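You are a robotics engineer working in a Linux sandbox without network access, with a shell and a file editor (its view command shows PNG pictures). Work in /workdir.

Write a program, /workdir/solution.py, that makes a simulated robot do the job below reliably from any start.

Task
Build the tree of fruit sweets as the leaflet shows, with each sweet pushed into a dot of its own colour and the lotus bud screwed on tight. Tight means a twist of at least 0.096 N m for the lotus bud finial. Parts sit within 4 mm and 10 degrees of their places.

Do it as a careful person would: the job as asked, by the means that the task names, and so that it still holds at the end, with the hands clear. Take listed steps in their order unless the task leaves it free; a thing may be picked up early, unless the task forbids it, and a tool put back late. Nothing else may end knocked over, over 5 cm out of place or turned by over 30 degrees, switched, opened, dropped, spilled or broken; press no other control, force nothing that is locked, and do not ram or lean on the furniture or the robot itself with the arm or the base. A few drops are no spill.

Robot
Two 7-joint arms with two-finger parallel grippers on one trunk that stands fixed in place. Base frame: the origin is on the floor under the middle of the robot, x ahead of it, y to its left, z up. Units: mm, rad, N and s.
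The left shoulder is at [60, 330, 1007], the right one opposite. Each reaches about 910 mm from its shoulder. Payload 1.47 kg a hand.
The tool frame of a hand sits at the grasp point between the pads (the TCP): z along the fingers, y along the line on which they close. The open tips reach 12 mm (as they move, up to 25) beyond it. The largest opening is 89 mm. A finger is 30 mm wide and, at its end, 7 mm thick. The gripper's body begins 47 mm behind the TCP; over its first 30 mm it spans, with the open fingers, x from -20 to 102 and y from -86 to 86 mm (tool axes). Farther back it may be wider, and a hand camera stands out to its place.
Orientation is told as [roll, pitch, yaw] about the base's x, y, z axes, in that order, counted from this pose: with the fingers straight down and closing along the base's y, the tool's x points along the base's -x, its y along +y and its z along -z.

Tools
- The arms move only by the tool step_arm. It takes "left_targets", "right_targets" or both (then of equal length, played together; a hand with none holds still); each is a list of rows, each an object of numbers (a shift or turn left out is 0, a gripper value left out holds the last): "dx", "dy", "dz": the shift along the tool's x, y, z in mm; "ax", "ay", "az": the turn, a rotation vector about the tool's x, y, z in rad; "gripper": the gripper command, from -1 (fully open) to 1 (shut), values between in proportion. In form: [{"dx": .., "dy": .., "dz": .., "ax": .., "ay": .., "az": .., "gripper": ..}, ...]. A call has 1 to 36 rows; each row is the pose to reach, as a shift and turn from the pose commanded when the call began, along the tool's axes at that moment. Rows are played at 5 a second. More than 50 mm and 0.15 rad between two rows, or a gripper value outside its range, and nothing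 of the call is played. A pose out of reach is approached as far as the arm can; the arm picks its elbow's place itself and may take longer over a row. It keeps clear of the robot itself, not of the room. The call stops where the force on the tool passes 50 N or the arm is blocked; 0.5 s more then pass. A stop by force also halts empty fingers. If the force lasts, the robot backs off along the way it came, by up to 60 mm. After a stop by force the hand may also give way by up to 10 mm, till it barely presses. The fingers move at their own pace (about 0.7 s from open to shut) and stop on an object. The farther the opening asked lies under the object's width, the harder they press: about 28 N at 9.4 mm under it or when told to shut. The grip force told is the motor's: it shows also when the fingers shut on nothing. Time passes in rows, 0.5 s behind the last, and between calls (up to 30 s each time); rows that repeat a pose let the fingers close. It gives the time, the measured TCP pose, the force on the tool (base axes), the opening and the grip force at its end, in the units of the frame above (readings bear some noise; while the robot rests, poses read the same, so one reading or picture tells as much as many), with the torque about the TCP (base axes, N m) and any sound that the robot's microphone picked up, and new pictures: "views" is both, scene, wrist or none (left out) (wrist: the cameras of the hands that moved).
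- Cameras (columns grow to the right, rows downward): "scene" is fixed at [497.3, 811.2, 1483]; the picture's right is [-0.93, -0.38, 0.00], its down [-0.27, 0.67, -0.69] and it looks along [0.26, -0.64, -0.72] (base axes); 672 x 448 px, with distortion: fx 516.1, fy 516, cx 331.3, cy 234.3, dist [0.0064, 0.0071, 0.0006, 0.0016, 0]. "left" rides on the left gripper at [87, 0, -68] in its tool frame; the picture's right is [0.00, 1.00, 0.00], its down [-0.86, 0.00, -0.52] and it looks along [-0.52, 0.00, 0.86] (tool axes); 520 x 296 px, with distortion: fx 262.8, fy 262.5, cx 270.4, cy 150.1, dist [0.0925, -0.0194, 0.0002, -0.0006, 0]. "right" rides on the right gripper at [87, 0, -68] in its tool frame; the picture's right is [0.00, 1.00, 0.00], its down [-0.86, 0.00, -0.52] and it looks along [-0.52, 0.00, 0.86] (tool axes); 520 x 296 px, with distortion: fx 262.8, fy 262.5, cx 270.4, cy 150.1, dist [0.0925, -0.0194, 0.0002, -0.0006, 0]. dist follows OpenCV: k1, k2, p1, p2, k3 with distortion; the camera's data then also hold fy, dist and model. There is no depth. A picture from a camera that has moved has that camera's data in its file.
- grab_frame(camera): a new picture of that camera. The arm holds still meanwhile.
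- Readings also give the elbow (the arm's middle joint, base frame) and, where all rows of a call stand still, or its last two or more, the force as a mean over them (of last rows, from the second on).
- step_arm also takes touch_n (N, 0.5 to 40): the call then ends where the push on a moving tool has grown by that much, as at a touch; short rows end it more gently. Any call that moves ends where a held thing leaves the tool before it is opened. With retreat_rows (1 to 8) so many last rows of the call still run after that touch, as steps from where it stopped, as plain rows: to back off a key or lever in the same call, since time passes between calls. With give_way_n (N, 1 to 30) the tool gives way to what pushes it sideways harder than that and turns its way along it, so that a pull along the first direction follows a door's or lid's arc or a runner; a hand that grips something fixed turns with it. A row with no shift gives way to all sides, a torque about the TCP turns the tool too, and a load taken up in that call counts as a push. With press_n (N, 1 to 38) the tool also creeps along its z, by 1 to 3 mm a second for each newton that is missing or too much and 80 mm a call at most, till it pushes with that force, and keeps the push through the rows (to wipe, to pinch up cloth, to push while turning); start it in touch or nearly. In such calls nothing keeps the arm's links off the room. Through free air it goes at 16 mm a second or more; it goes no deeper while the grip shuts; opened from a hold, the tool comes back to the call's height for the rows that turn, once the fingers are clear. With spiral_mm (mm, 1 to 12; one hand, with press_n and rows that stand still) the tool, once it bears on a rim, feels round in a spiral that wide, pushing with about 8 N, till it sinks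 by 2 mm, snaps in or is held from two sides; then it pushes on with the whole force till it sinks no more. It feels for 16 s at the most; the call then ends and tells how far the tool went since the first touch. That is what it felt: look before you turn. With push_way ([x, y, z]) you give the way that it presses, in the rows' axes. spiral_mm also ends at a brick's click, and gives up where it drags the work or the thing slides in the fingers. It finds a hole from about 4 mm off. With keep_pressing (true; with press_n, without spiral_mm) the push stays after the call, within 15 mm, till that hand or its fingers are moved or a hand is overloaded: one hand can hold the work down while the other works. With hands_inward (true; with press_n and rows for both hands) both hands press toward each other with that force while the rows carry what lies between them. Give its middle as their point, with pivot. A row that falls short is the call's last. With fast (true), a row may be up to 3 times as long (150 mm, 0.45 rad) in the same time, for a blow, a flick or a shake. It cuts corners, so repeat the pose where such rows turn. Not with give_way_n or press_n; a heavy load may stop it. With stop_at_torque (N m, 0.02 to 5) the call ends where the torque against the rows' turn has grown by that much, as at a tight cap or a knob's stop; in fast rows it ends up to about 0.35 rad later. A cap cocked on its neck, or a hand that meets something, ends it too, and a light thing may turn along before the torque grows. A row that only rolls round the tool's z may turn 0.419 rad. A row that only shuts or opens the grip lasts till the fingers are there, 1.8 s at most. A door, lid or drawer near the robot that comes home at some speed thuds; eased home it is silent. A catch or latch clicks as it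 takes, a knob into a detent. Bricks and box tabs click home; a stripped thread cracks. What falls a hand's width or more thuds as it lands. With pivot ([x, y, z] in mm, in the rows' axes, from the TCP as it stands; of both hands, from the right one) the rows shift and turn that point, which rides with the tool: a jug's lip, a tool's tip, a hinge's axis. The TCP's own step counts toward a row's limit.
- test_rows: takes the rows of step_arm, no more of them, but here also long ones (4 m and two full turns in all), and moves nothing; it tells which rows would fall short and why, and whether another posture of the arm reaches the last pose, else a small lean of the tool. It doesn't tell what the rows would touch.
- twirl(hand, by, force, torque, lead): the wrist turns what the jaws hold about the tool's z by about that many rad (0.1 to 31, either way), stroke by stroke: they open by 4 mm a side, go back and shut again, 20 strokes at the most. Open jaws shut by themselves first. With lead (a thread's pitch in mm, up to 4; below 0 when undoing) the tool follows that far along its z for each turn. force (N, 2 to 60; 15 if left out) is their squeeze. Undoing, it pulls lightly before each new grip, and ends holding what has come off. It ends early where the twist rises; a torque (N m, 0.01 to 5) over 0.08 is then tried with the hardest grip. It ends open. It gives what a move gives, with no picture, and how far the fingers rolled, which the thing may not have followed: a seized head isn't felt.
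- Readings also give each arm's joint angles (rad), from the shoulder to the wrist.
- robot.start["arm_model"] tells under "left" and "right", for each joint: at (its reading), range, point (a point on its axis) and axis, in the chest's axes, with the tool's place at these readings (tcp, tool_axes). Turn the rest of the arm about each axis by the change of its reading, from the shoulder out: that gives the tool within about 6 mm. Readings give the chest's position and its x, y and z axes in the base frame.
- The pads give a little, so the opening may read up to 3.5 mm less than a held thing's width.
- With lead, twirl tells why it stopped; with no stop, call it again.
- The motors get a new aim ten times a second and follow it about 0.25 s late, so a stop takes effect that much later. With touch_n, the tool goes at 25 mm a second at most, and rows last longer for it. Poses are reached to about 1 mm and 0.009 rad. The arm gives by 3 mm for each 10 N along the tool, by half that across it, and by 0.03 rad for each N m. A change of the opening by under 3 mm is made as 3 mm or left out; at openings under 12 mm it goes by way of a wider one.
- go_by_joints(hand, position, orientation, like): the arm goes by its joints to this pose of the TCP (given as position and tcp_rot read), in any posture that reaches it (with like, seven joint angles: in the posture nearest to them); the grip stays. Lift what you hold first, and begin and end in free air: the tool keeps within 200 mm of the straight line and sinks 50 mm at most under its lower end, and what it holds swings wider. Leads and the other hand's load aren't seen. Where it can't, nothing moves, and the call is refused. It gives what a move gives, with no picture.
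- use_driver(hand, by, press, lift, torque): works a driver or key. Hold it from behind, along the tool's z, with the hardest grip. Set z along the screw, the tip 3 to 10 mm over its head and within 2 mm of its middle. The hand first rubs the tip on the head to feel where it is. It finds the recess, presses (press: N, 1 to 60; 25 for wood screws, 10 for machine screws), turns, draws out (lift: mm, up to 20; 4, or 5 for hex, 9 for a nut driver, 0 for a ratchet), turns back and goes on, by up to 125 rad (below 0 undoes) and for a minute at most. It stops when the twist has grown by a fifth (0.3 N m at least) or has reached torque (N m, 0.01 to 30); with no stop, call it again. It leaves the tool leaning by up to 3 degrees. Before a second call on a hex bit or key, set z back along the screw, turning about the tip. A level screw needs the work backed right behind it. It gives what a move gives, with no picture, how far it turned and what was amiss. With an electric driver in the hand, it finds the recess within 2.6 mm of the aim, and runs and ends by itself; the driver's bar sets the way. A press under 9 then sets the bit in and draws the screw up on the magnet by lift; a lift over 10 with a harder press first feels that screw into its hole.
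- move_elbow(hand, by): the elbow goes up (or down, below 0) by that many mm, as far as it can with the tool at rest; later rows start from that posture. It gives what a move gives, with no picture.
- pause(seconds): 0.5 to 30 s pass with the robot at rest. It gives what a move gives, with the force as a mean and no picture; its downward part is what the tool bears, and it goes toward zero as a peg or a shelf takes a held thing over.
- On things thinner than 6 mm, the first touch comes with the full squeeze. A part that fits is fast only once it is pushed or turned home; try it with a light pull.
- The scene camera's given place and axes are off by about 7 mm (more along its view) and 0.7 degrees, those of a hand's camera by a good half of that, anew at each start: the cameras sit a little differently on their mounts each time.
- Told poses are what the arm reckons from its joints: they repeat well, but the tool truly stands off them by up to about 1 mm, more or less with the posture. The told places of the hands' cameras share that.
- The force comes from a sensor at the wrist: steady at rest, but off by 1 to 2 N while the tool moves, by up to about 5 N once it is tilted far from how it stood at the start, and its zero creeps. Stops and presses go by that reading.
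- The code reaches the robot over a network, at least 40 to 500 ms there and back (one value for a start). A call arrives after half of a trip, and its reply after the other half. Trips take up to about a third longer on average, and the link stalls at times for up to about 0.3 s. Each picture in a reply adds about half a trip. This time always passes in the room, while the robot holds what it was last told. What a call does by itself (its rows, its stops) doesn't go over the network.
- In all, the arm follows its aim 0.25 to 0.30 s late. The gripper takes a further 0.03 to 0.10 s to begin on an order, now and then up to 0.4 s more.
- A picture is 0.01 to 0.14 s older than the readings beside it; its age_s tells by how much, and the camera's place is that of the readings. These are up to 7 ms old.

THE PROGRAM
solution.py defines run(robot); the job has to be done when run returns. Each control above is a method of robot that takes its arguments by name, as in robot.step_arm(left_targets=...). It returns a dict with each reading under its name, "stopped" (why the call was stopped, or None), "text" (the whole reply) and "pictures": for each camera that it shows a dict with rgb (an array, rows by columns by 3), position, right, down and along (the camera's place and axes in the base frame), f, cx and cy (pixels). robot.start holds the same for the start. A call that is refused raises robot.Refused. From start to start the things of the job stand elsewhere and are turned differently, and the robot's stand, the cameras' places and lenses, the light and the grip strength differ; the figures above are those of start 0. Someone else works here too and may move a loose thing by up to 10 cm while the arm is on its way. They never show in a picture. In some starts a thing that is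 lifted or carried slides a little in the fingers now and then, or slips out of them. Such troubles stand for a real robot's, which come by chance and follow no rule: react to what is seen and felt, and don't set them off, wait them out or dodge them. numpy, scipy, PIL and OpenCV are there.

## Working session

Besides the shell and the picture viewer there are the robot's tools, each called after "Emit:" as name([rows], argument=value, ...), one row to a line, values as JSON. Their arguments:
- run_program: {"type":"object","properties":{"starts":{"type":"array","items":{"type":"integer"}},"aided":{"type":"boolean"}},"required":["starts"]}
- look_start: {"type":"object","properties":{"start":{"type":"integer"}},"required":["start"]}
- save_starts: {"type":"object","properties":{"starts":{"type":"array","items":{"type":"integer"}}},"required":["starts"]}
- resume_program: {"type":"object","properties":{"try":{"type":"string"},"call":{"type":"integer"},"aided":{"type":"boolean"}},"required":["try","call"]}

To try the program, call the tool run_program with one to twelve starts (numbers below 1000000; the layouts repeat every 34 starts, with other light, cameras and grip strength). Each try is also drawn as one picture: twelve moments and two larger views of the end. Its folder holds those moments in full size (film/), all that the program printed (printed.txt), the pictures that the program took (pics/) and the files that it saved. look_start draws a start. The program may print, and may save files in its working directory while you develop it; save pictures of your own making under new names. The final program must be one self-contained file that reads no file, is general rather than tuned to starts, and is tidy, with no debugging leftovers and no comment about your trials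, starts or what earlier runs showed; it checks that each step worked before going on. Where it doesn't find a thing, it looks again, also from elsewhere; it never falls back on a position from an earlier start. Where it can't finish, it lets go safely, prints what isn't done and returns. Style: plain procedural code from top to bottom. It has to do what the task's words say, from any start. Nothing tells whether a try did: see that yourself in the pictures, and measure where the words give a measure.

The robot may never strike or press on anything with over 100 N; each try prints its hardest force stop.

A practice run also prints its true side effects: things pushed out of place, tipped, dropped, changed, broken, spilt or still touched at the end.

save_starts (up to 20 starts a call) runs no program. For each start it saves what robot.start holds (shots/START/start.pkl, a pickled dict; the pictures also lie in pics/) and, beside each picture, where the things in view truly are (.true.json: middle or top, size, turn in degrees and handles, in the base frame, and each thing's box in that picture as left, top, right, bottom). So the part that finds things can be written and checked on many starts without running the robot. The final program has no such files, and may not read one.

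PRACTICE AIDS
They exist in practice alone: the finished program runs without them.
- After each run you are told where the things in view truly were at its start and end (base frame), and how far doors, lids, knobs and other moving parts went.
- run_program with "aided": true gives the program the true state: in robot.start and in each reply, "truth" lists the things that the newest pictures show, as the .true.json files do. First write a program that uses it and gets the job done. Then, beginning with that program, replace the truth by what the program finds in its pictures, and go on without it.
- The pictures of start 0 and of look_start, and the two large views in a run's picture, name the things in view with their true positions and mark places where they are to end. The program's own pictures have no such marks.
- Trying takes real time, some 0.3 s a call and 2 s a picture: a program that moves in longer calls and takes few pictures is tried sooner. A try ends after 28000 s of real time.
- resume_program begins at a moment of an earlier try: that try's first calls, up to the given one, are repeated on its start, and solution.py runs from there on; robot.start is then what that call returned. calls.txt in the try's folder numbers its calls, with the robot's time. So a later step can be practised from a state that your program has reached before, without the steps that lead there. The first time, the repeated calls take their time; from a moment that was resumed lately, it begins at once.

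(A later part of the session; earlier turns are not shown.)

Emit:
run_program(starts=[343,438,444,445,446,447,448,449], aided=true)

```text
start 343: the program ran to its end; ended at 979 s after 427 calls; force stops 0; side effects: none; picture: runs/025_start343/film.png
truly, at the start (base frame, mm): gold pedestal middle [723.0, 166.0, 752.0], turned -88.0 degrees; large leaf tier middle [788.0, 405.0, 757.0], turned -98.0 degrees; mango sweet middle [605.0, -67.0, 751.0], turned -86.0 degrees; chilli sweet middle [651.0, -108.0, 754.0], turned -86.0 degrees; mango sweet middle [566.0, -158.0, 751.0], turned -86.0 degrees; chilli sweet middle [610.0, -155.0, 754.0], turned -86.0 degrees; mango sweet middle [561.0, -70.0, 751.0], turned -86.0 degrees; chilli sweet middle [657.0, -196.0, 754.0], turned -86.0 degrees; medium leaf tier middle [844.0, -70.0, 757.0], turned -108.0 degrees; orange sweet middle [602.0, -23.0, 746.0], turned -86.0 degrees; mangosteen sweet middle [648.0, -64.0, 747.0], turned -86.0 degrees; orange sweet middle [613.0, -199.0, 746.0], turned -86.0 degrees; mangosteen sweet middle [564.0, -114.0, 747.0], turned -86.0 degrees; orange sweet middle [645.0, -20.0, 746.0], turned -86.0 degrees; mangosteen sweet middle [569.0, -201.0, 747.0], turned -86.0 degrees; small leaf tier middle [596.0, 320.0, 756.0], turned -101.0 degrees
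truly, at the end (base frame, mm): gold pedestal middle [602.0, 153.0, 752.0], turned -87.0 degrees; large leaf tier middle [602.0, 153.0, 808.0], turned -90.0 degrees; mango sweet middle [562.0, 81.0, 797.0], turned -60.0 degrees; chilli sweet middle [520.0, 153.0, 800.0], turned -56.0 degrees; chilli sweet middle [643.0, 224.0, 799.0], turned -77.0 degrees; mango sweet middle [685.0, 153.0, 796.0], turned -32.0 degrees; chilli sweet middle [644.0, 82.0, 799.0], turned -68.0 degrees; medium leaf tier middle [602.0, 153.0, 868.0], turned -93.0 degrees; orange sweet middle [649.0, 177.0, 851.0], turned -55.0 degrees; mangosteen sweet middle [646.0, 124.0, 852.0], turned -70.0 degrees; orange sweet middle [600.0, 100.0, 851.0], turned -43.0 degrees; orange sweet middle [558.0, 181.0, 851.0], turned -77.0 degrees; mangosteen sweet middle [556.0, 129.0, 852.0], turned -65.0 degrees; small leaf tier middle [602.0, 153.0, 928.0], turned -93.0 degrees; rose apple sweet middle [584.0, 125.0, 914.0], turned -50.0 degrees; rose apple sweet middle [636.0, 151.0, 914.0], turned -44.0 degrees
Done: the tree is built and the bud is tight.
real 2867 calls 427

start 438: the program ran to its end; ended at 1160 s after 490 calls; force stops 0; side effects: none; picture: runs/025_start438/film.png
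truly, at the start (base frame, mm): gold pedestal middle [767.0, 173.0, 752.0], turned -68.0 degrees; large leaf tier middle [782.0, 388.0, 756.0], turned -87.0 degrees; mango sweet middle [627.0, -56.0, 751.0], turned -98.0 degrees; chilli sweet middle [665.0, -106.0, 754.0], turned -98.0 degrees; mango sweet middle [571.0, -137.0, 751.0], turned -98.0 degrees; chilli sweet middle [615.0, -144.0, 754.0], turned -98.0 degrees; mango sweet middle [584.0, -50.0, 751.0], turned -98.0 degrees; chilli sweet middle [652.0, -193.0, 754.0], turned -98.0 degrees; medium leaf tier middle [824.0, -68.0, 757.0], turned -62.0 degrees; orange sweet middle [634.0, -13.0, 746.0], turned -98.0 degrees; mangosteen sweet middle [671.0, -63.0, 747.0], turned -98.0 degrees; orange sweet middle [609.0, -187.0, 746.0], turned -98.0 degrees; mangosteen sweet middle [578.0, -94.0, 747.0], turned -98.0 degrees; orange sweet middle [677.0, -19.0, 746.0], turned -98.0 degrees; mangosteen sweet middle [565.0, -181.0, 747.0], turned -98.0 degrees; small leaf tier middle [588.0, 333.0, 756.0], turned -94.0 degrees
truly, at the end (base frame, mm): gold pedestal middle [602.0, 174.0, 752.0], turned -59.0 degrees; large leaf tier middle [602.0, 174.0, 808.0], turned -61.0 degrees; mango sweet middle [674.0, 214.0, 796.0], turned -101.0 degrees; chilli sweet middle [673.0, 132.0, 799.0], turned -91.0 degrees; mango sweet middle [601.0, 92.0, 797.0], turned -103.0 degrees; mango sweet middle [531.0, 215.0, 797.0], turned -50.0 degrees; chilli sweet middle [531.0, 133.0, 800.0], turned -58.0 degrees; medium leaf tier middle [603.0, 174.0, 868.0], turned -61.0 degrees; mangosteen sweet middle [576.0, 128.0, 852.0], turned -83.0 degrees; orange sweet middle [550.0, 174.0, 851.0], turned -83.0 degrees; mangosteen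 sweet middle [655.0, 173.0, 852.0], turned -73.0 degrees; orange sweet middle [629.0, 127.0, 851.0], turned -62.0 degrees; small leaf tier middle [603.0, 173.0, 928.0], turned -61.0 degrees; rose apple sweet middle [602.0, 139.0, 914.0], turned -17.0 degrees; rose apple sweet middle [633.0, 190.0, 914.0], turned -43.0 degrees; rose apple sweet middle [574.0, 191.0, 914.0], turned -84.0 degrees
Not done: the bud has fallen out of sight. Missing from the tree: the tightened bud and 0 sweets.
real 2853 calls 490

start 444: the program ran to its end; ended at 1168 s after 520 calls; force stops 0; side effects: none; picture: runs/025_start444/film.png
truly, at the start (base frame, mm): gold pedestal middle [743.0, 161.0, 752.0], turned -69.0 degrees; large leaf tier middle [783.0, 395.0, 756.0], turned -87.0 degrees; mango sweet middle [633.0, -61.0, 751.0], turned -94.0 degrees; chilli sweet middle [674.0, -108.0, 754.0], turned -94.0 degrees; mango sweet middle [583.0, -145.0, 751.0], turned -94.0 degrees; chilli sweet middle [627.0, -149.0, 754.0], turned -94.0 degrees; mango sweet middle [589.0, -58.0, 751.0], turned -94.0 degrees; chilli sweet middle [667.0, -196.0, 754.0], turned -94.0 degrees; medium leaf tier middle [827.0, -52.0, 757.0], turned -88.0 degrees; orange sweet middle [637.0, -17.0, 746.0], turned -94.0 degrees; mangosteen sweet middle [677.0, -64.0, 747.0], turned -94.0 degrees; orange sweet middle [623.0, -193.0, 746.0], turned -94.0 degrees; mangosteen sweet middle [586.0, -102.0, 747.0], turned -94.0 degrees; orange sweet middle [681.0, -21.0, 746.0], turned -94.0 degrees; mangosteen sweet middle [579.0, -189.0, 747.0], turned -94.0 degrees; small leaf tier middle [587.0, 334.0, 756.0], turned -84.0 degrees
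truly, at the end (base frame, mm): large leaf tier middle [595.0, 164.0, 808.0], turned -67.0 degrees; mango sweet middle [585.0, 82.0, 797.0], turned -63.0 degrees; chilli sweet middle [520.0, 132.0, 800.0], turned -56.0 degrees; mango sweet middle [530.0, 213.0, 797.0], turned -53.0 degrees; chilli sweet middle [606.0, 245.0, 799.0], turned -75.0 degrees; mango sweet middle [671.0, 195.0, 796.0], turned -100.0 degrees; chilli sweet middle [660.0, 114.0, 799.0], turned -73.0 degrees; medium leaf tier middle [595.0, 164.0, 868.0], turned 50.0 degrees; orange sweet middle [629.0, 204.0, 851.0], turned -47.0 degrees; orange sweet middle [544.0, 173.0, 851.0], turned -86.0 degrees; mangosteen sweet middle [647.0, 154.0, 852.0], turned -77.0 degrees; orange sweet middle [613.0, 114.0, 851.0], turned -113.0 degrees; mangosteen sweet middle [562.0, 123.0, 852.0], turned -74.0 degrees; small leaf tier middle [596.0, 164.0, 928.0], turned -70.0 degrees; rose apple sweet middle [590.0, 131.0, 914.0], turned -32.0 degrees; rose apple sweet middle [627.0, 175.0, 914.0], turned -49.0 degrees
Done: the tree is built and the bud is tight.
real 3163 calls 520

start 445: the program ran to its end; ended at 996 s after 434 calls; force stops 0; side effects: none; picture: runs/025_start445/film.png
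truly, at the start (base frame, mm): gold pedestal middle [723.0, 166.0, 752.0], turned -88.0 degrees; large leaf tier middle [788.0, 405.0, 757.0], turned -98.0 degrees; mango sweet middle [605.0, -67.0, 751.0], turned -86.0 degrees; chilli sweet middle [651.0, -108.0, 754.0], turned -86.0 degrees; mango sweet middle [566.0, -158.0, 751.0], turned -86.0 degrees; chilli sweet middle [610.0, -155.0, 754.0], turned -86.0 degrees; mango sweet middle [561.0, -70.0, 751.0], turned -86.0 degrees; chilli sweet middle [657.0, -196.0, 754.0], turned -86.0 degrees; medium leaf tier middle [844.0, -70.0, 757.0], turned -108.0 degrees; orange sweet middle [602.0, -23.0, 746.0], turned -86.0 degrees; mangosteen sweet middle [648.0, -64.0, 747.0], turned -86.0 degrees; orange sweet middle [613.0, -199.0, 746.0], turned -86.0 degrees; mangosteen sweet middle [564.0, -114.0, 747.0], turned -86.0 degrees; orange sweet middle [645.0, -20.0, 746.0], turned -86.0 degrees; mangosteen sweet middle [569.0, -201.0, 747.0], turned -86.0 degrees; small leaf tier middle [596.0, 320.0, 756.0], turned -101.0 degrees
truly, at the end (base frame, mm): large leaf tier middle [599.0, 147.0, 808.0], turned -89.0 degrees; mango sweet middle [559.0, 75.0, 797.0], turned -62.0 degrees; chilli sweet middle [517.0, 146.0, 800.0], turned -63.0 degrees; chilli sweet middle [639.0, 217.0, 799.0], turned -88.0 degrees; mango sweet middle [681.0, 147.0, 796.0], turned -33.0 degrees; chilli sweet middle [641.0, 76.0, 799.0], turned -76.0 degrees; medium leaf tier middle [599.0, 147.0, 868.0], turned -92.0 degrees; orange sweet middle [646.0, 171.0, 851.0], turned -57.0 degrees; mangosteen sweet middle [643.0, 118.0, 852.0], turned -74.0 degrees; orange sweet middle [597.0, 94.0, 851.0], turned -48.0 degrees; orange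 sweet middle [555.0, 175.0, 851.0], turned -81.0 degrees; mangosteen sweet middle [553.0, 122.0, 852.0], turned -68.0 degrees; small leaf tier middle [599.0, 147.0, 928.0], turned -93.0 degrees; rose apple sweet middle [581.0, 118.0, 914.0], turned -48.0 degrees; rose apple sweet middle [633.0, 144.0, 914.0], turned -59.0 degrees; rose apple sweet middle [584.0, 176.0, 914.0], turned -98.0 degrees
Done: the tree is built and the bud is tight.
real 2836 calls 434

start 446: the program ran to its end; ended at 763 s after 386 calls; force stops 0; side effects: chup sweet on the floor; picture: runs/025_start446/film.png
truly, at the start (base frame, mm): gold pedestal middle [742.0, 151.0, 752.0], turned -93.0 degrees; large leaf tier middle [778.0, 362.0, 756.0], turned -94.0 degrees; mango sweet middle [604.0, -108.0, 751.0], turned -85.0 degrees; chilli sweet middle [651.0, -148.0, 754.0], turned -85.0 degrees; mango sweet middle [568.0, -200.0, 751.0], turned -85.0 degrees; chilli sweet middle [612.0, -195.0, 754.0], turned -85.0 degrees; mango sweet middle [560.0, -112.0, 751.0], turned -85.0 degrees; chilli sweet middle [660.0, -235.0, 754.0], turned -85.0 degrees; medium leaf tier middle [804.0, -48.0, 757.0], turned -97.0 degrees; orange sweet middle [599.0, -64.0, 746.0], turned -85.0 degrees; mangosteen sweet middle [647.0, -104.0, 747.0], turned -85.0 degrees; orange sweet middle [616.0, -239.0, 746.0], turned -85.0 degrees; mangosteen sweet middle [564.0, -156.0, 747.0], turned -85.0 degrees; orange sweet middle [643.0, -60.0, 746.0], turned -85.0 degrees; mangosteen sweet middle [572.0, -243.0, 747.0], turned -85.0 degrees; small leaf tier middle [600.0, 346.0, 756.0], turned -88.0 degrees
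truly, at the end (base frame, mm): large leaf tier middle [585.0, 106.0, 808.0], turned -89.0 degrees; mango sweet middle [543.0, 177.0, 797.0], turned -41.0 degrees; chilli sweet middle [504.0, 105.0, 800.0], turned -58.0 degrees; mango sweet middle [545.0, 34.0, 797.0], turned -54.0 degrees; chilli sweet middle [625.0, 178.0, 799.0], turned -66.0 degrees; mango sweet middle [667.0, 107.0, 796.0], turned -64.0 degrees; chilli sweet middle [626.0, 35.0, 799.0], turned -62.0 degrees; medium leaf tier middle [585.0, 106.0, 868.0], turned -89.0 degrees; orange sweet middle [630.0, 133.0, 851.0], turned -39.0 degrees; mangosteen sweet middle [632.0, 81.0, 852.0], turned -65.0 degrees; orange sweet middle [362.0, -232.0, 9.0], turned 149.0 degrees; mangosteen sweet middle [584.0, 158.0, 852.0], turned -117.0 degrees; orange sweet middle [539.0, 131.0, 851.0], turned -72.0 degrees; mangosteen sweet middle [541.0, 79.0, 852.0], turned -42.0 degrees; small leaf tier middle [586.0, 106.0, 928.0], turned -89.0 degrees; rose apple sweet middle [655.0, -192.0, 749.0], turned -85.0 degrees
!  the orange has fallen out of sight
Not done: no hand can get at the fallen small tier. Missing from the tree: small tier, the tightened bud and 3
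real 1882 calls 386

start 447: the program ran to its end; ended at 188 s after 92 calls; force stops 0; side effects: none; picture: runs/025_start447/film.png
truly, at the start (base frame, mm): gold pedestal middle [714.0, 140.0, 752.0], turned -54.0 degrees; large leaf tier middle [790.0, 363.0, 756.0], turned -91.0 degrees; mango sweet middle [617.0, -48.0, 751.0], turned -83.0 degrees; chilli sweet middle [666.0, -86.0, 754.0], turned -83.0 degrees; mango sweet middle [585.0, -141.0, 751.0], turned -83.0 degrees; chilli sweet middle [628.0, -135.0, 754.0], turned -83.0 degrees; mango sweet middle [574.0, -53.0, 751.0], turned -83.0 degrees; chilli sweet middle [677.0, -173.0, 754.0], turned -83.0 degrees; medium leaf tier middle [794.0, -121.0, 757.0], turned -85.0 degrees; orange sweet middle [612.0, -4.0, 746.0], turned -83.0 degrees; mangosteen sweet middle [661.0, -42.0, 747.0], turned -83.0 degrees; orange sweet middle [634.0, -179.0, 746.0], turned -83.0 degrees; mangosteen sweet middle [579.0, -97.0, 747.0], turned -83.0 degrees; orange sweet middle [655.0, 1.0, 746.0], turned -83.0 degrees; mangosteen sweet middle [590.0, -184.0, 747.0], turned -83.0 degrees; small leaf tier middle [601.0, 340.0, 756.0], turned -103.0 degrees
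truly, at the end (base frame, mm): gold pedestal middle [593.0, 165.0, 752.0], turned -54.0 degrees; large leaf tier middle [730.0, -313.0, 757.0], turned -143.0 degrees; mango sweet middle [617.0, -48.0, 751.0], turned -83.0 degrees; chilli sweet middle [666.0, -86.0, 754.0], turned -83.0 degrees; chilli sweet middle [628.0, -135.0, 754.0], turned -83.0 degrees; mango sweet middle [574.0, -53.0, 751.0], turned -83.0 degrees; chilli sweet middle [677.0, -173.0, 754.0], turned -83.0 degrees; medium leaf tier middle [794.0, -121.0, 757.0], turned -85.0 degrees; orange sweet middle [612.0, -4.0, 746.0], turned -83.0 degrees; mangosteen sweet middle [661.0, -42.0, 747.0], turned -83.0 degrees; orange sweet middle [634.0, -179.0, 746.0], turned -83.0 degrees; orange sweet middle [655.0, 1.0, 746.0], turned -83.0 degrees; mangosteen sweet middle [590.0, -184.0, 747.0], turned -83.0 degrees; small leaf tier middle [601.0, 340.0, 756.0], turned -103.0 degrees; rose apple sweet middle [672.0, -129.0, 749.0], turned -83.0 degrees; rose apple sweet middle [568.0, -10.0, 749.0], turned -83.0 degrees
Not done: no hand can get at the large tier. Missing from the tree: large tier, medium tier, small tier, the t
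real 357 calls 92

start 448: the program ran to its end; ended at 142 s after 68 calls; force stops 0; side effects: none; picture: runs/025_start448/film.png
truly, at the start (base frame, mm): gold pedestal middle [745.0, 166.0, 752.0], turned -91.0 degrees; large leaf tier middle [794.0, 403.0, 757.0], turned -101.0 degrees; mango sweet middle [605.0, -83.0, 751.0], turned -87.0 degrees; chilli sweet middle [652.0, -124.0, 754.0], turned -87.0 degrees; mango sweet middle [566.0, -173.0, 751.0], turned -87.0 degrees; chilli sweet middle [610.0, -171.0, 754.0], turned -87.0 degrees; mango sweet middle [561.0, -85.0, 751.0], turned -87.0 degrees; chilli sweet middle [656.0, -212.0, 754.0], turned -87.0 degrees; medium leaf tier middle [785.0, -111.0, 757.0], turned -99.0 degrees; orange sweet middle [603.0, -39.0, 746.0], turned -87.0 degrees; mangosteen sweet middle [649.0, -81.0, 747.0], turned -87.0 degrees; orange sweet middle [612.0, -215.0, 746.0], turned -87.0 degrees; mangosteen sweet middle [564.0, -129.0, 747.0], turned -87.0 degrees; orange sweet middle [647.0, -37.0, 746.0], turned -87.0 degrees; mangosteen sweet middle [568.0, -217.0, 747.0], turned -87.0 degrees; small leaf tier middle [593.0, 335.0, 756.0], turned -75.0 degrees
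truly, at the end (base frame, mm): gold pedestal middle [590.0, 122.0, 752.0], turned -88.0 degrees; large leaf tier middle [590.0, 122.0, 808.0], turned -86.0 degrees; mango sweet middle [605.0, -83.0, 751.0], turned -87.0 degrees; chilli sweet middle [652.0, -124.0, 754.0], turned -87.0 degrees; mango sweet middle [566.0, -173.0, 751.0], turned -87.0 degrees; chilli sweet middle [610.0, -171.0, 754.0], turned -87.0 degrees; mango sweet middle [561.0, -85.0, 751.0], turned -87.0 degrees; chilli sweet middle [656.0, -212.0, 754.0], turned -87.0 degrees; medium leaf tier middle [785.0, -111.0, 757.0], turned -99.0 degrees; orange sweet middle [603.0, -39.0, 746.0], turned -87.0 degrees; mangosteen sweet middle [649.0, -81.0, 747.0], turned -87.0 degrees; orange sweet middle [612.0, -215.0, 746.0], turned -87.0 degrees; mangosteen sweet middle [564.0, -129.0, 747.0], turned -87.0 degrees; orange sweet middle [647.0, -37.0, 746.0], turned -87.0 degrees; mangosteen sweet middle [568.0, -217.0, 747.0], turned -87.0 degrees; small leaf tier middle [593.0, 335.0, 756.0], turned -75.0 degrees
Traceback (most recent call last):
real 256 calls 68

start 449: the program ran to its end; ended at 1520 s after 647 calls; force stops 0; side effects: none; picture: runs/025_start449/film.png
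truly, at the start (base frame, mm): gold pedestal middle [753.0, 176.0, 752.0], turned -87.0 degrees; large leaf tier middle [795.0, 387.0, 756.0], turned -93.0 degrees; mango sweet middle [600.0, -73.0, 751.0], turned -93.0 degrees; chilli sweet middle [642.0, -119.0, 754.0], turned -93.0 degrees; mango sweet middle [552.0, -159.0, 751.0], turned -93.0 degrees; chilli sweet middle [596.0, -161.0, 754.0], turned -93.0 degrees; mango sweet middle [556.0, -71.0, 751.0], turned -93.0 degrees; chilli sweet middle [638.0, -206.0, 754.0], turned -93.0 degrees; medium leaf tier middle [812.0, -41.0, 757.0], turned -96.0 degrees; orange sweet middle [602.0, -29.0, 746.0], turned -93.0 degrees; mangosteen sweet middle [644.0, -75.0, 747.0], turned -93.0 degrees; orange sweet middle [594.0, -204.0, 746.0], turned -93.0 degrees; mangosteen sweet middle [554.0, -115.0, 747.0], turned -93.0 degrees; orange sweet middle [646.0, -31.0, 746.0], turned -93.0 degrees; mangosteen sweet middle [550.0, -202.0, 747.0], turned -93.0 degrees; small leaf tier middle [593.0, 328.0, 756.0], turned -106.0 degrees
truly, at the end (base frame, mm): gold pedestal middle [571.0, 147.0, 752.0], turned -83.0 degrees; large leaf tier middle [571.0, 147.0, 808.0], turned -86.0 degrees; mango sweet middle [534.0, 74.0, 797.0], turned -46.0 degrees; chilli sweet middle [489.0, 142.0, 800.0], turned -59.0 degrees; mango sweet middle [652.0, 153.0, 796.0], turned -60.0 degrees; chilli sweet middle [607.0, 221.0, 799.0], turned -90.0 degrees; mango sweet middle [525.0, 215.0, 797.0], turned -28.0 degrees; chilli sweet middle [617.0, 80.0, 799.0], turned -72.0 degrees; medium leaf tier middle [571.0, 147.0, 868.0], turned -89.0 degrees; orange sweet middle [616.0, 174.0, 851.0], turned -62.0 degrees; mangosteen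 sweet middle [617.0, 122.0, 852.0], turned -75.0 degrees; orange sweet middle [572.0, 95.0, 851.0], turned -46.0 degrees; mangosteen sweet middle [570.0, 200.0, 852.0], turned -104.0 degrees; orange sweet middle [525.0, 172.0, 851.0], turned -85.0 degrees; mangosteen sweet middle [526.0, 120.0, 852.0], turned -68.0 degrees; small leaf tier middle [571.0, 147.0, 928.0], turned -90.0 degrees
!  the orange has fallen out of sight
Done: the tree is built and the bud is tight.
real 3892 calls 647
```

```bash
cd /workdir; for s in 343 438 444 445 446 447 448 449; do echo "== $s"; grep -E "INJECT|= fit|= plan |^! |= recovered" runs/025_start$s/dev.txt | sed -E 's/near \[[^]]*\] //; s/ cpu [0-9.]+//; s/hold \[[^]]*\] //' | cut -c1-120; done; tail -22 runs/025_start448/dev.txt | cut -c1-170
```

```text
== 343
INJECT yellow 4.7
  = fit yellow 0.33 foot [556.8 223.3 787. ] way 0 lean 0
  = recovered yellow
INJECT small tier 4.6
  = fit small tier 0.59 foot [602.  154.5 837.3] way 135 lean 50
  = fit small tier 0.59 foot [624.3 157.  825.6] way -164 lean 60
  = fit small tier 0.59 foot [596.2 154.6 886.5] way 7 lean 20
  = fit small tier 0.66 foot [609.7 140.5 880.2] way 115 lean 46
  = plan cost 0.5 left pick -65 tilt 63 put 1 tilt 17 bite 20.7 open 47.0 to None [632. 344. 720.]
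  = fit small tier 0.71 foot [608.9 343.5 718.5] way -139 lean 2
  = recovered small tier
INJECT pink 11.2
  = fit pink 0.29 foot [636.6 156.3 907. ] way 0 lean 0
  = recovered pink
== 438
INJECT red 6.0
  = fit red 0.25 foot [656.9 119.8 728.1] way 114 lean 91
  = fit red 0.29 foot [673.9 133.  787. ] way 0 lean 0
  = recovered red
INJECT yellow 9.2
  = fit yellow 0.39 foot [601.7  90.9 787. ] way 0 lean 0
  = recovered yellow
INJECT orange 10.3
  = fit orange 0.37 foot [630.5 217.5 847. ] way 0 lean 0
  = recovered orange
INJECT purple 15.9
  = fit purple 0.14 foot [581.8 130.3 847. ] way 0 lean 0
  = fit purple 0.27 foot [663.8 176.4 866.8] way -153 lean 134
  = recovered purple
INJECT pink 9.7
  = fit pink 0.20 foot [572.2 189.  907. ] way 0 lean 0
  = recovered pink
INJECT bud 7.9
  = fit bud 0.38 foot [618.2 206.5 859.7] way -161 lean 86
  = fit bud 0.38 foot [600.3 230.3 799.7] way -39 lean 86
  = fit bud 0.13 foot [ 474.6 -240.4  732.7] way -69 lean 86
  = fit bud 0.34 foot [553.4 169.4 847. ] way 0 lean 0
== 444
INJECT large tier 11.7
  = fit large tier 0.64 foot [596.4 163.2 772.1] way -9 lean 1
  = plan cost 0.1 left pick -9 tilt 6 put -4 tilt 7 bite 20.8 open 62 to None [768. 280. 720.]
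  = fit large tier 0.88 foot [767.5 280.3 719.6] way 72 lean 0
  = recovered large tier
INJECT yellow 8.0
  = fit yellow 0.47 foot [590.9  83.4 787. ] way 0 lean 0
  = recovered yellow
INJECT medium tier 16.6
  = fit medium tier 0.70 foot [595.6 165.3 831.8] way -80 lean 2
  = plan cost 0.3 left pick -80 tilt -0 put 7 tilt 2 bite 21.6 open 62 to None [728. 416. 720.]
  = fit medium tier 0.83 foot [729.2 416.5 720.7] way -32 lean 1
  = recovered medium tier
INJECT purple 12.6
  = fit purple 0.21 foot [570.6 203.7 866.8] way 69 lean 134
  = recovered purple
INJECT small tier 5.8
  = fit small tier 0.63 foot [608.6 161.2 873.9] way 163 lean 34
  = plan cost 0.3 left pick -17 tilt 63 put 1 tilt 29 bite 21.3 open 47.0 to None [672. 344. 720.]
  = fit small tier 0.85 foot [664.6 343.6 721.7] way 92 lean 3
  = recovered small tier
INJECT pink 6.3
  = fit pink 0.34 foot [626.6 178.2 907. ] way 0 lean 0
  = recovered pink
== 445
INJECT yellow 18.7
  = fit yellow 0.32 foot [598.4 236.1 734.6] way 42 lean 106
  = fit yellow 0.28 foot [620.4 249.5 734.6] way 14 lean 106
  = fit yellow 0.40 foot [551.2 213.  787. ] way 0 lean 0
  = recovered yellow
INJECT red 8.1
  = fit red 0.27 foot [644.1  75.3 787. ] way 0 lean 0
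  = recovered red
INJECT orange 4.9
  = fit orange 0.23 foot [515.9 153.4 726.3] way -51 lean 62
  = fit orange 0.26 foot [570.5 221.2 726.3] way -55 lean 62
  = recovered orange
INJECT pink 16.7
  = fit pink 0.25 foot [577.  172.7 907. ] way 0 lean 0
  = recovered pink
== 446
INJECT large tier 15.6
  = fit large tier 0.72 foot [584.9 106.6 771.6] way 118 lean 1
  = plan cost 0.2 left pick -62 tilt -0 put -8 tilt -1 bite 21.7 open 62 to None [736. 232. 720.]
  = fit large tier 0.88 foot [736.8 232.2 719.2] way 78 lean 0
  = recovered large tier
INJECT red 16.2
  = fit red 0.30 foot [625.3 177.1 787. ] way 0 lean 0
  = recovered red
INJECT yellow 16.6
  = fit yellow 0.40 foot [542.4 175.9 787. ] way 0 lean 0
  = recovered yellow
INJECT orange 16.7
  = fit orange 0.40 foot [631.5 132.1 847. ] way 0 lean 0
  = recovered orange
INJECT purple 10.0
  = fit purple 0.27 foot [582.1 149.3 853.5] way 73 lean 62
  = recovered purple
!  the orange has fallen out of sight
INJECT small tier 5.2
  = fit small tier 0.59 foot [575.6 113.7 831.6] way 150 lean 19
  = fit small tier 0.57 foot [574.8 111.6 830.5] way 115 lean 15
  = fit small tier 0.63 foot [586.8 116.8 835.7] way 125 lean 60
  = plan cost inf False
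== 447
INJECT large tier 18.0
  = fit large tier 0.71 foot [592.4 166.  768.6] way -89 lean 4
  = plan cost 0.3 right pick 91 tilt 17 put 2 tilt 13 bite 20.5 open 62 to None [ 728. -312.  720.]
  = fit large tier 0.80 foot [ 729.1 -310.7  717.3] way -68 lean 1
  = recovered large tier
== 448
INJECT large tier 6.9
  = fit large tier 0.49 foot [590.7 130.  750.6] way -140 lean 17
  = fit large tier 0.60 foot [588.6 123.6 772.1] way 9 lean 0
  = fit large tier 0.49 foot [587.4 122.8 772.1] way -22 lean 10
    score, foot, turn = fit_loose(job, views, kind, spot)
== 449
INJECT large tier 16.4
  = fit large tier 0.71 foot [570.3 149.6 771.3] way -73 lean 2
  = plan cost 0.2 left pick -73 tilt -0 put 9 tilt 2 bite 21.6 open 62 to None [736. 440. 720.]
  = fit large tier 0.89 foot [737.4 441.2 720.4] way -140 lean 1
  = recovered large tier
INJECT red 5.8
  = fit red 0.30 foot [620.5  81.2 787. ] way 0 lean 0
  = recovered red
INJECT yellow 8.6
  = fit yellow 0.46 foot [538.6  74.1 787. ] way 0 lean 0
  = recovered yellow
INJECT medium tier 17.3
  = fit medium tier 0.63 foot [570.4 148.2 829.5] way 54 lean 5
  = plan cost 0.1 right pick 54 tilt 11 put 0 tilt 16 bite 20.7 open 62 to None [ 712. -328.  720.]
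  = fit medium tier 0.83 foot [ 709.9 -328.   719.7] way -55 lean 1
  = recovered medium tier
INJECT orange 16.8
  = fit orange 0.38 foot [613.2 181.6 847. ] way 0 lean 0
  = fit orange 0.25 foot [927.3 253.3 739.3] way -2 lean 134
  = fit orange 0.26 foot [927.9 253.3 739.3] way -4 lean 134
!  the orange has fallen out of sight
INJECT purple 13.6
  = fit purple 0.13 foot [528.2 123.5 853.5] way -32 lean 62
  = fit purple 0.19 foot [564.5 201.4 847. ] way 0 lean 0
  = fit purple 0.30 foot [623.  122.  866.8] way 106 lean 134
  = recovered purple
INJECT small tier 10.4
  = fit small tier 0.59 foot [572.  160.8 835.7] way -175 lean 29
  = fit small tier 0.57 foot [563.6 148.9 827.3] way 124 lean 26
  = fit small tier 0.69 foot [580.3 164.1 882.9] way -119 lean 39
  = plan cost 0.3 right pick 61 tilt 46 put 0 tilt 7 bite 20.8 open 47.0 to None [ 584. -328.  720.]
  = fit small tier 0.84 foot [ 571.3 -328.2  720.3] way -66 lean 4
  = recovered small tier
INJECT pink 12.0
  = fit pink 0.34 foot [606.3 156.1 907. ] way 0 lean 0
  = recovered pink
    out = f(job, *a, **k)
  File "solution.py", line 1221, in recover
    fallen = find_fallen(job, kind, np.r_[near[:2], TABLE], dots)
  File "solution.py", line 1447, in g
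    out = f(job, *a, **k)
  File "solution.py", line 1196, in find_fallen
    score, foot, turn = fit_loose(job, views, kind, spot)
                        ~~~~~~~~~^^^^^^^^^^^^^^^^^^^^^^^^
  File "solution.py", line 1447, in g
    out = f(job, *a, **k)
  File "solution.py", line 446, in fit_loose
    weights = sum(sample(stray_map(job, view, kind), project(view, places)[None])[0] for view in views) ** 3.0 + 1e-4
              ~~~^^^^^^^^^^^^^^^^^^^^^^^^^^^^^^^^^^^^^^^^^^^^^^^^^^^^^^^^^^^^^^^^^^^^^^^^^^^^^^^^^^^^^^
  File "solution.py", line 446, in <genexpr>
    weights = sum(sample(stray_map(job, view, kind), project(view, places)[None])[0] for view in views) ** 3.0 + 1e-4
                  ~~~~~~^^^^^^^^^^^^^^^^^^^^^^^^^^^^^^^^^^^^^^^^^^^^^^^^^^^^^^^^^
  File "solution.py", line 75, in sample
    return cv2.remap(image, pixels.astype(np.float32), None, cv2.INTER_LINEAR, borderValue=(outside,) * 3)
           ~~~~~~~~~^^^^^^^^^^^^^^^^^^^^^^^^^^^^^^^^^^^^^^^^^^^^^^^^^^^^^^^^^^^^^^^^^^^^^^^^^^^^^^^^^^^^^^
cv2.error: OpenCV(4.12.0) /io/opencv/modules/imgproc/src/imgwarp.cpp:1713: error: (-215:Assertion failed) dst.cols < SHRT_MAX && dst.rows < SHRT_MAX && src.cols < SHRT_MA

real 256 calls 68
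```

```bash
cd /workdir; n=$(grep -n "find_fallen orange" runs/025_start446/dev.txt | tail -1 | cut -d: -f1); sed -n "$((n-19)),$((n+1))p" runs/025_start446/dev.txt | cut -c1-215; echo; for f in runs/01[1267]*/dev.txt runs/02*/dev.txt; do grep -n -B4 "left the tool" $f | grep -E " #[0-9]+ [0-9.]+ [lr] " | tail -3 | sed -E 's/\] \[[^]]*\] F \[[^]]*\] T [-0-9.]+/]/' | cut -c1-75 | sed "s|^[0-9]*[-:] *|${f:5:12} |" ; done | tail -45
```

```text
  #288 567.8 l 4 [539.9 130.1 930.5] [  0.4   4.5 157.7] F [-0.4, -0.1, 0.2] T 0.0 w 34.7 0.0  
  #289 look left
  = planted True orange
  #290 571.4 l 13 [ 461.4  530.1 1048. ] [ -0.2  -0.1 157.4] F [0.1, -0.4, 0.0] T -0.02 w 34.7 0.2  
  #291 573.3 l 0 [ 460.2  530.  1046.7] [   0.    -0.1 -153.2] F [-0.1, 0.1, 0.2] T -0.01 w 34.7 0.0  
  #292 576.5 r 13 [ 615.5 -238.8  828.9] [  -0.2   -0.1 -170.8] F [-0.3, 0.1, -0.4] T 0.02 w 34.7 0.1  
  #293 look right
> measured_in block real 1399
  = True [ 607.3 -151.6  720. ] 5.1 err [-0.8 -0.2]
  #294 578.1 r 3 [ 614.2 -240.   807.1] [  -0.1   -0.1 -170.8] F [0.0, 0.1, -0.1] T 0.02 w 34.7 0.0  
  #295 580.6 r 9 [ 615.7 -238.9  769. ] [  -0.2   -0.1 -170.8] F [-0.1, 0.2, -0.2] T 0.01 w 34.7 0.0 touch 
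  #296 581.6 r 1 [ 615.7 -238.9  769.2] [   0.3    0.1 -170.8] F [0.1, 0.2, -0.1] T 0.01 w 22.3 21.9  
> plant ('medium tier', 4) real 1410
  #297 583.0 r 4 [ 615.6 -239.   788.9] [   0.3    0.  -170.9] F [-0.2, 0.0, -1.0] T 0.02 w 22.3 21.8  
  #298 585.5 r 23 [ 609.4 -189.4  827. ] [   0.2    0.1 -161.8] F [-0.3, 1.6, -0.3] T 0.02 w 0.0 18.3  stopped in row 11 (right hand): the held thing left the tool; the commanded pose is now th
  #299 586.8 r 1 [ 609.2 -189.3  826.9] [   0.3    0.1 -161.7] F [-0.1, 0.1, -0.3] T 0.01 w 34.7 0.1   heard: thud, thud
  #300 588.2 r 4 [ 609.5 -189.2  886.9] [   0.3    0.1 -161.7] F [-0.2, 0.4, -0.6] T 0.01 w 34.7 0.0  
  = planted False orange
> recover real 1425
> find_fallen orange real 1425
  #301 590.8 r 10 [ 589.3 -194.6  921.1] [  -0.4   25.7 -165.9] F [0.4, 0.1, -0.6] T -0.01 w 88.3 0.1  

012_start12/ #31 59.0 l 1 [788.  443.2 768.4] w 39.6 27.8  
012_start12/ #32 60.4 l 4 [788.4 443.9 780.2] w 39.6 27.7  
012_start12/ #34 62.0 l 15 [783.  431.9 867.2] w 0.0 20.8  stopped in row 4 (left h
012_start13/ #315 509.2 l 10 [729.  537.3 753.6] w 45.6 0.0 touch 
012_start13/ #316 510.8 l 1 [729.  537.3 753.6] w 28.8 27.1  
012_start13/ #318 512.9 l 18 [711.3 531.7 998.1] w 0.0 20.8  stopped in row 6 (lef
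012_start15/ #246 399.8 l 1 [599.4 336.8 765.7] w 24.7 27.8  
012_start15/ #247 401.2 l 4 [598.9 336.7 777.8] w 24.7 27.9  
012_start15/ #249 403.1 l 14 [599.2 336.1 971.8] w 0.0 19.8  stopped in row 6 (lef
012_start17/ #31 59.1 l 1 [792.  331.7 767.9] w 39.6 27.8  
012_start17/ #32 60.6 l 4 [792.3 331.  779.3] w 39.6 27.6  
012_start17/ #34 63.1 l 12 [703.9 215.4 867. ] w 0.0 20.8  stopped in row 7 (left h
012_start22/ #46 81.2 l 1 [628.1 148.8 798.3] w 17.6 20.1  
012_start22/ #47 83.2 l 5 [627.9 146.9 807.3] w 17.2 19.9  
012_start22/ #48 85.4 l 8 [585.6 155.5 813.9] w 0.0 17.1  stopped in row 6 (left ha
017_start119 #199 358.6 l 1 [789.5   0.5 769.3] w 39.4 28.0  
017_start119 #200 360.0 l 4 [789.6   0.  788.4] w 39.4 27.5  
017_start119 #201 362.0 l 23 [783.8  18.6 828.6] w 0.0 22.6  stopped in row 6 (lef
023_start318 #39 78.1 l 8 [766.9 168.  800.7] w 37.4 0.0 touch 
023_start318 #40 79.5 l 1 [766.8 170.6 801.2] w 17.2 27.8  
023_start318 #41 83.8 l 20 [602.2 118.2 802.1] w 0.0 22.6  stopped in row 18 (left 
023_start373 #350 725.6 l 1 [611.3 508.6 752.5] w 28.8 27.8  
023_start373 #351 727.1 l 4 [610.9 508.3 772.4] w 28.8 27.9  
023_start373 #352 732.7 l 23 [612.  279.5 865.5] w 0.0 22.1  stopped in row 23 (le
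023_start385 #23 47.3 l 8 [702.1 169.4 798.4] w 38.2 0.0 touch 
023_start385 #24 48.8 l 1 [701.9 172.2 798.7] w 17.2 21.1  
023_start385 #25 52.6 l 16 [583.6 128.3 800.8] w 0.0 15.6  stopped in row 16 (left 
025_start438 #46 87.5 l 8 [759.8 170.6 800.3] w 37.7 0.0 touch 
025_start438 #47 89.1 l 1 [759.9 170.1 800.8] w 17.1 20.5  
025_start438 #48 93.2 l 18 [607.4 168.3 802.3] w 0.0 16.7  stopped in row 16 (left 
025_start446 #296 581.6 r 1 [ 615.7 -238.9  769.2] w 22.3 21.9  
025_start446 #297 583.0 r 4 [ 615.6 -239.   788.9] w 22.3 21.8  
025_start446 #298 585.5 r 23 [ 609.4 -189.4  827. ] w 0.0 18.3  stopped in row 11 
```

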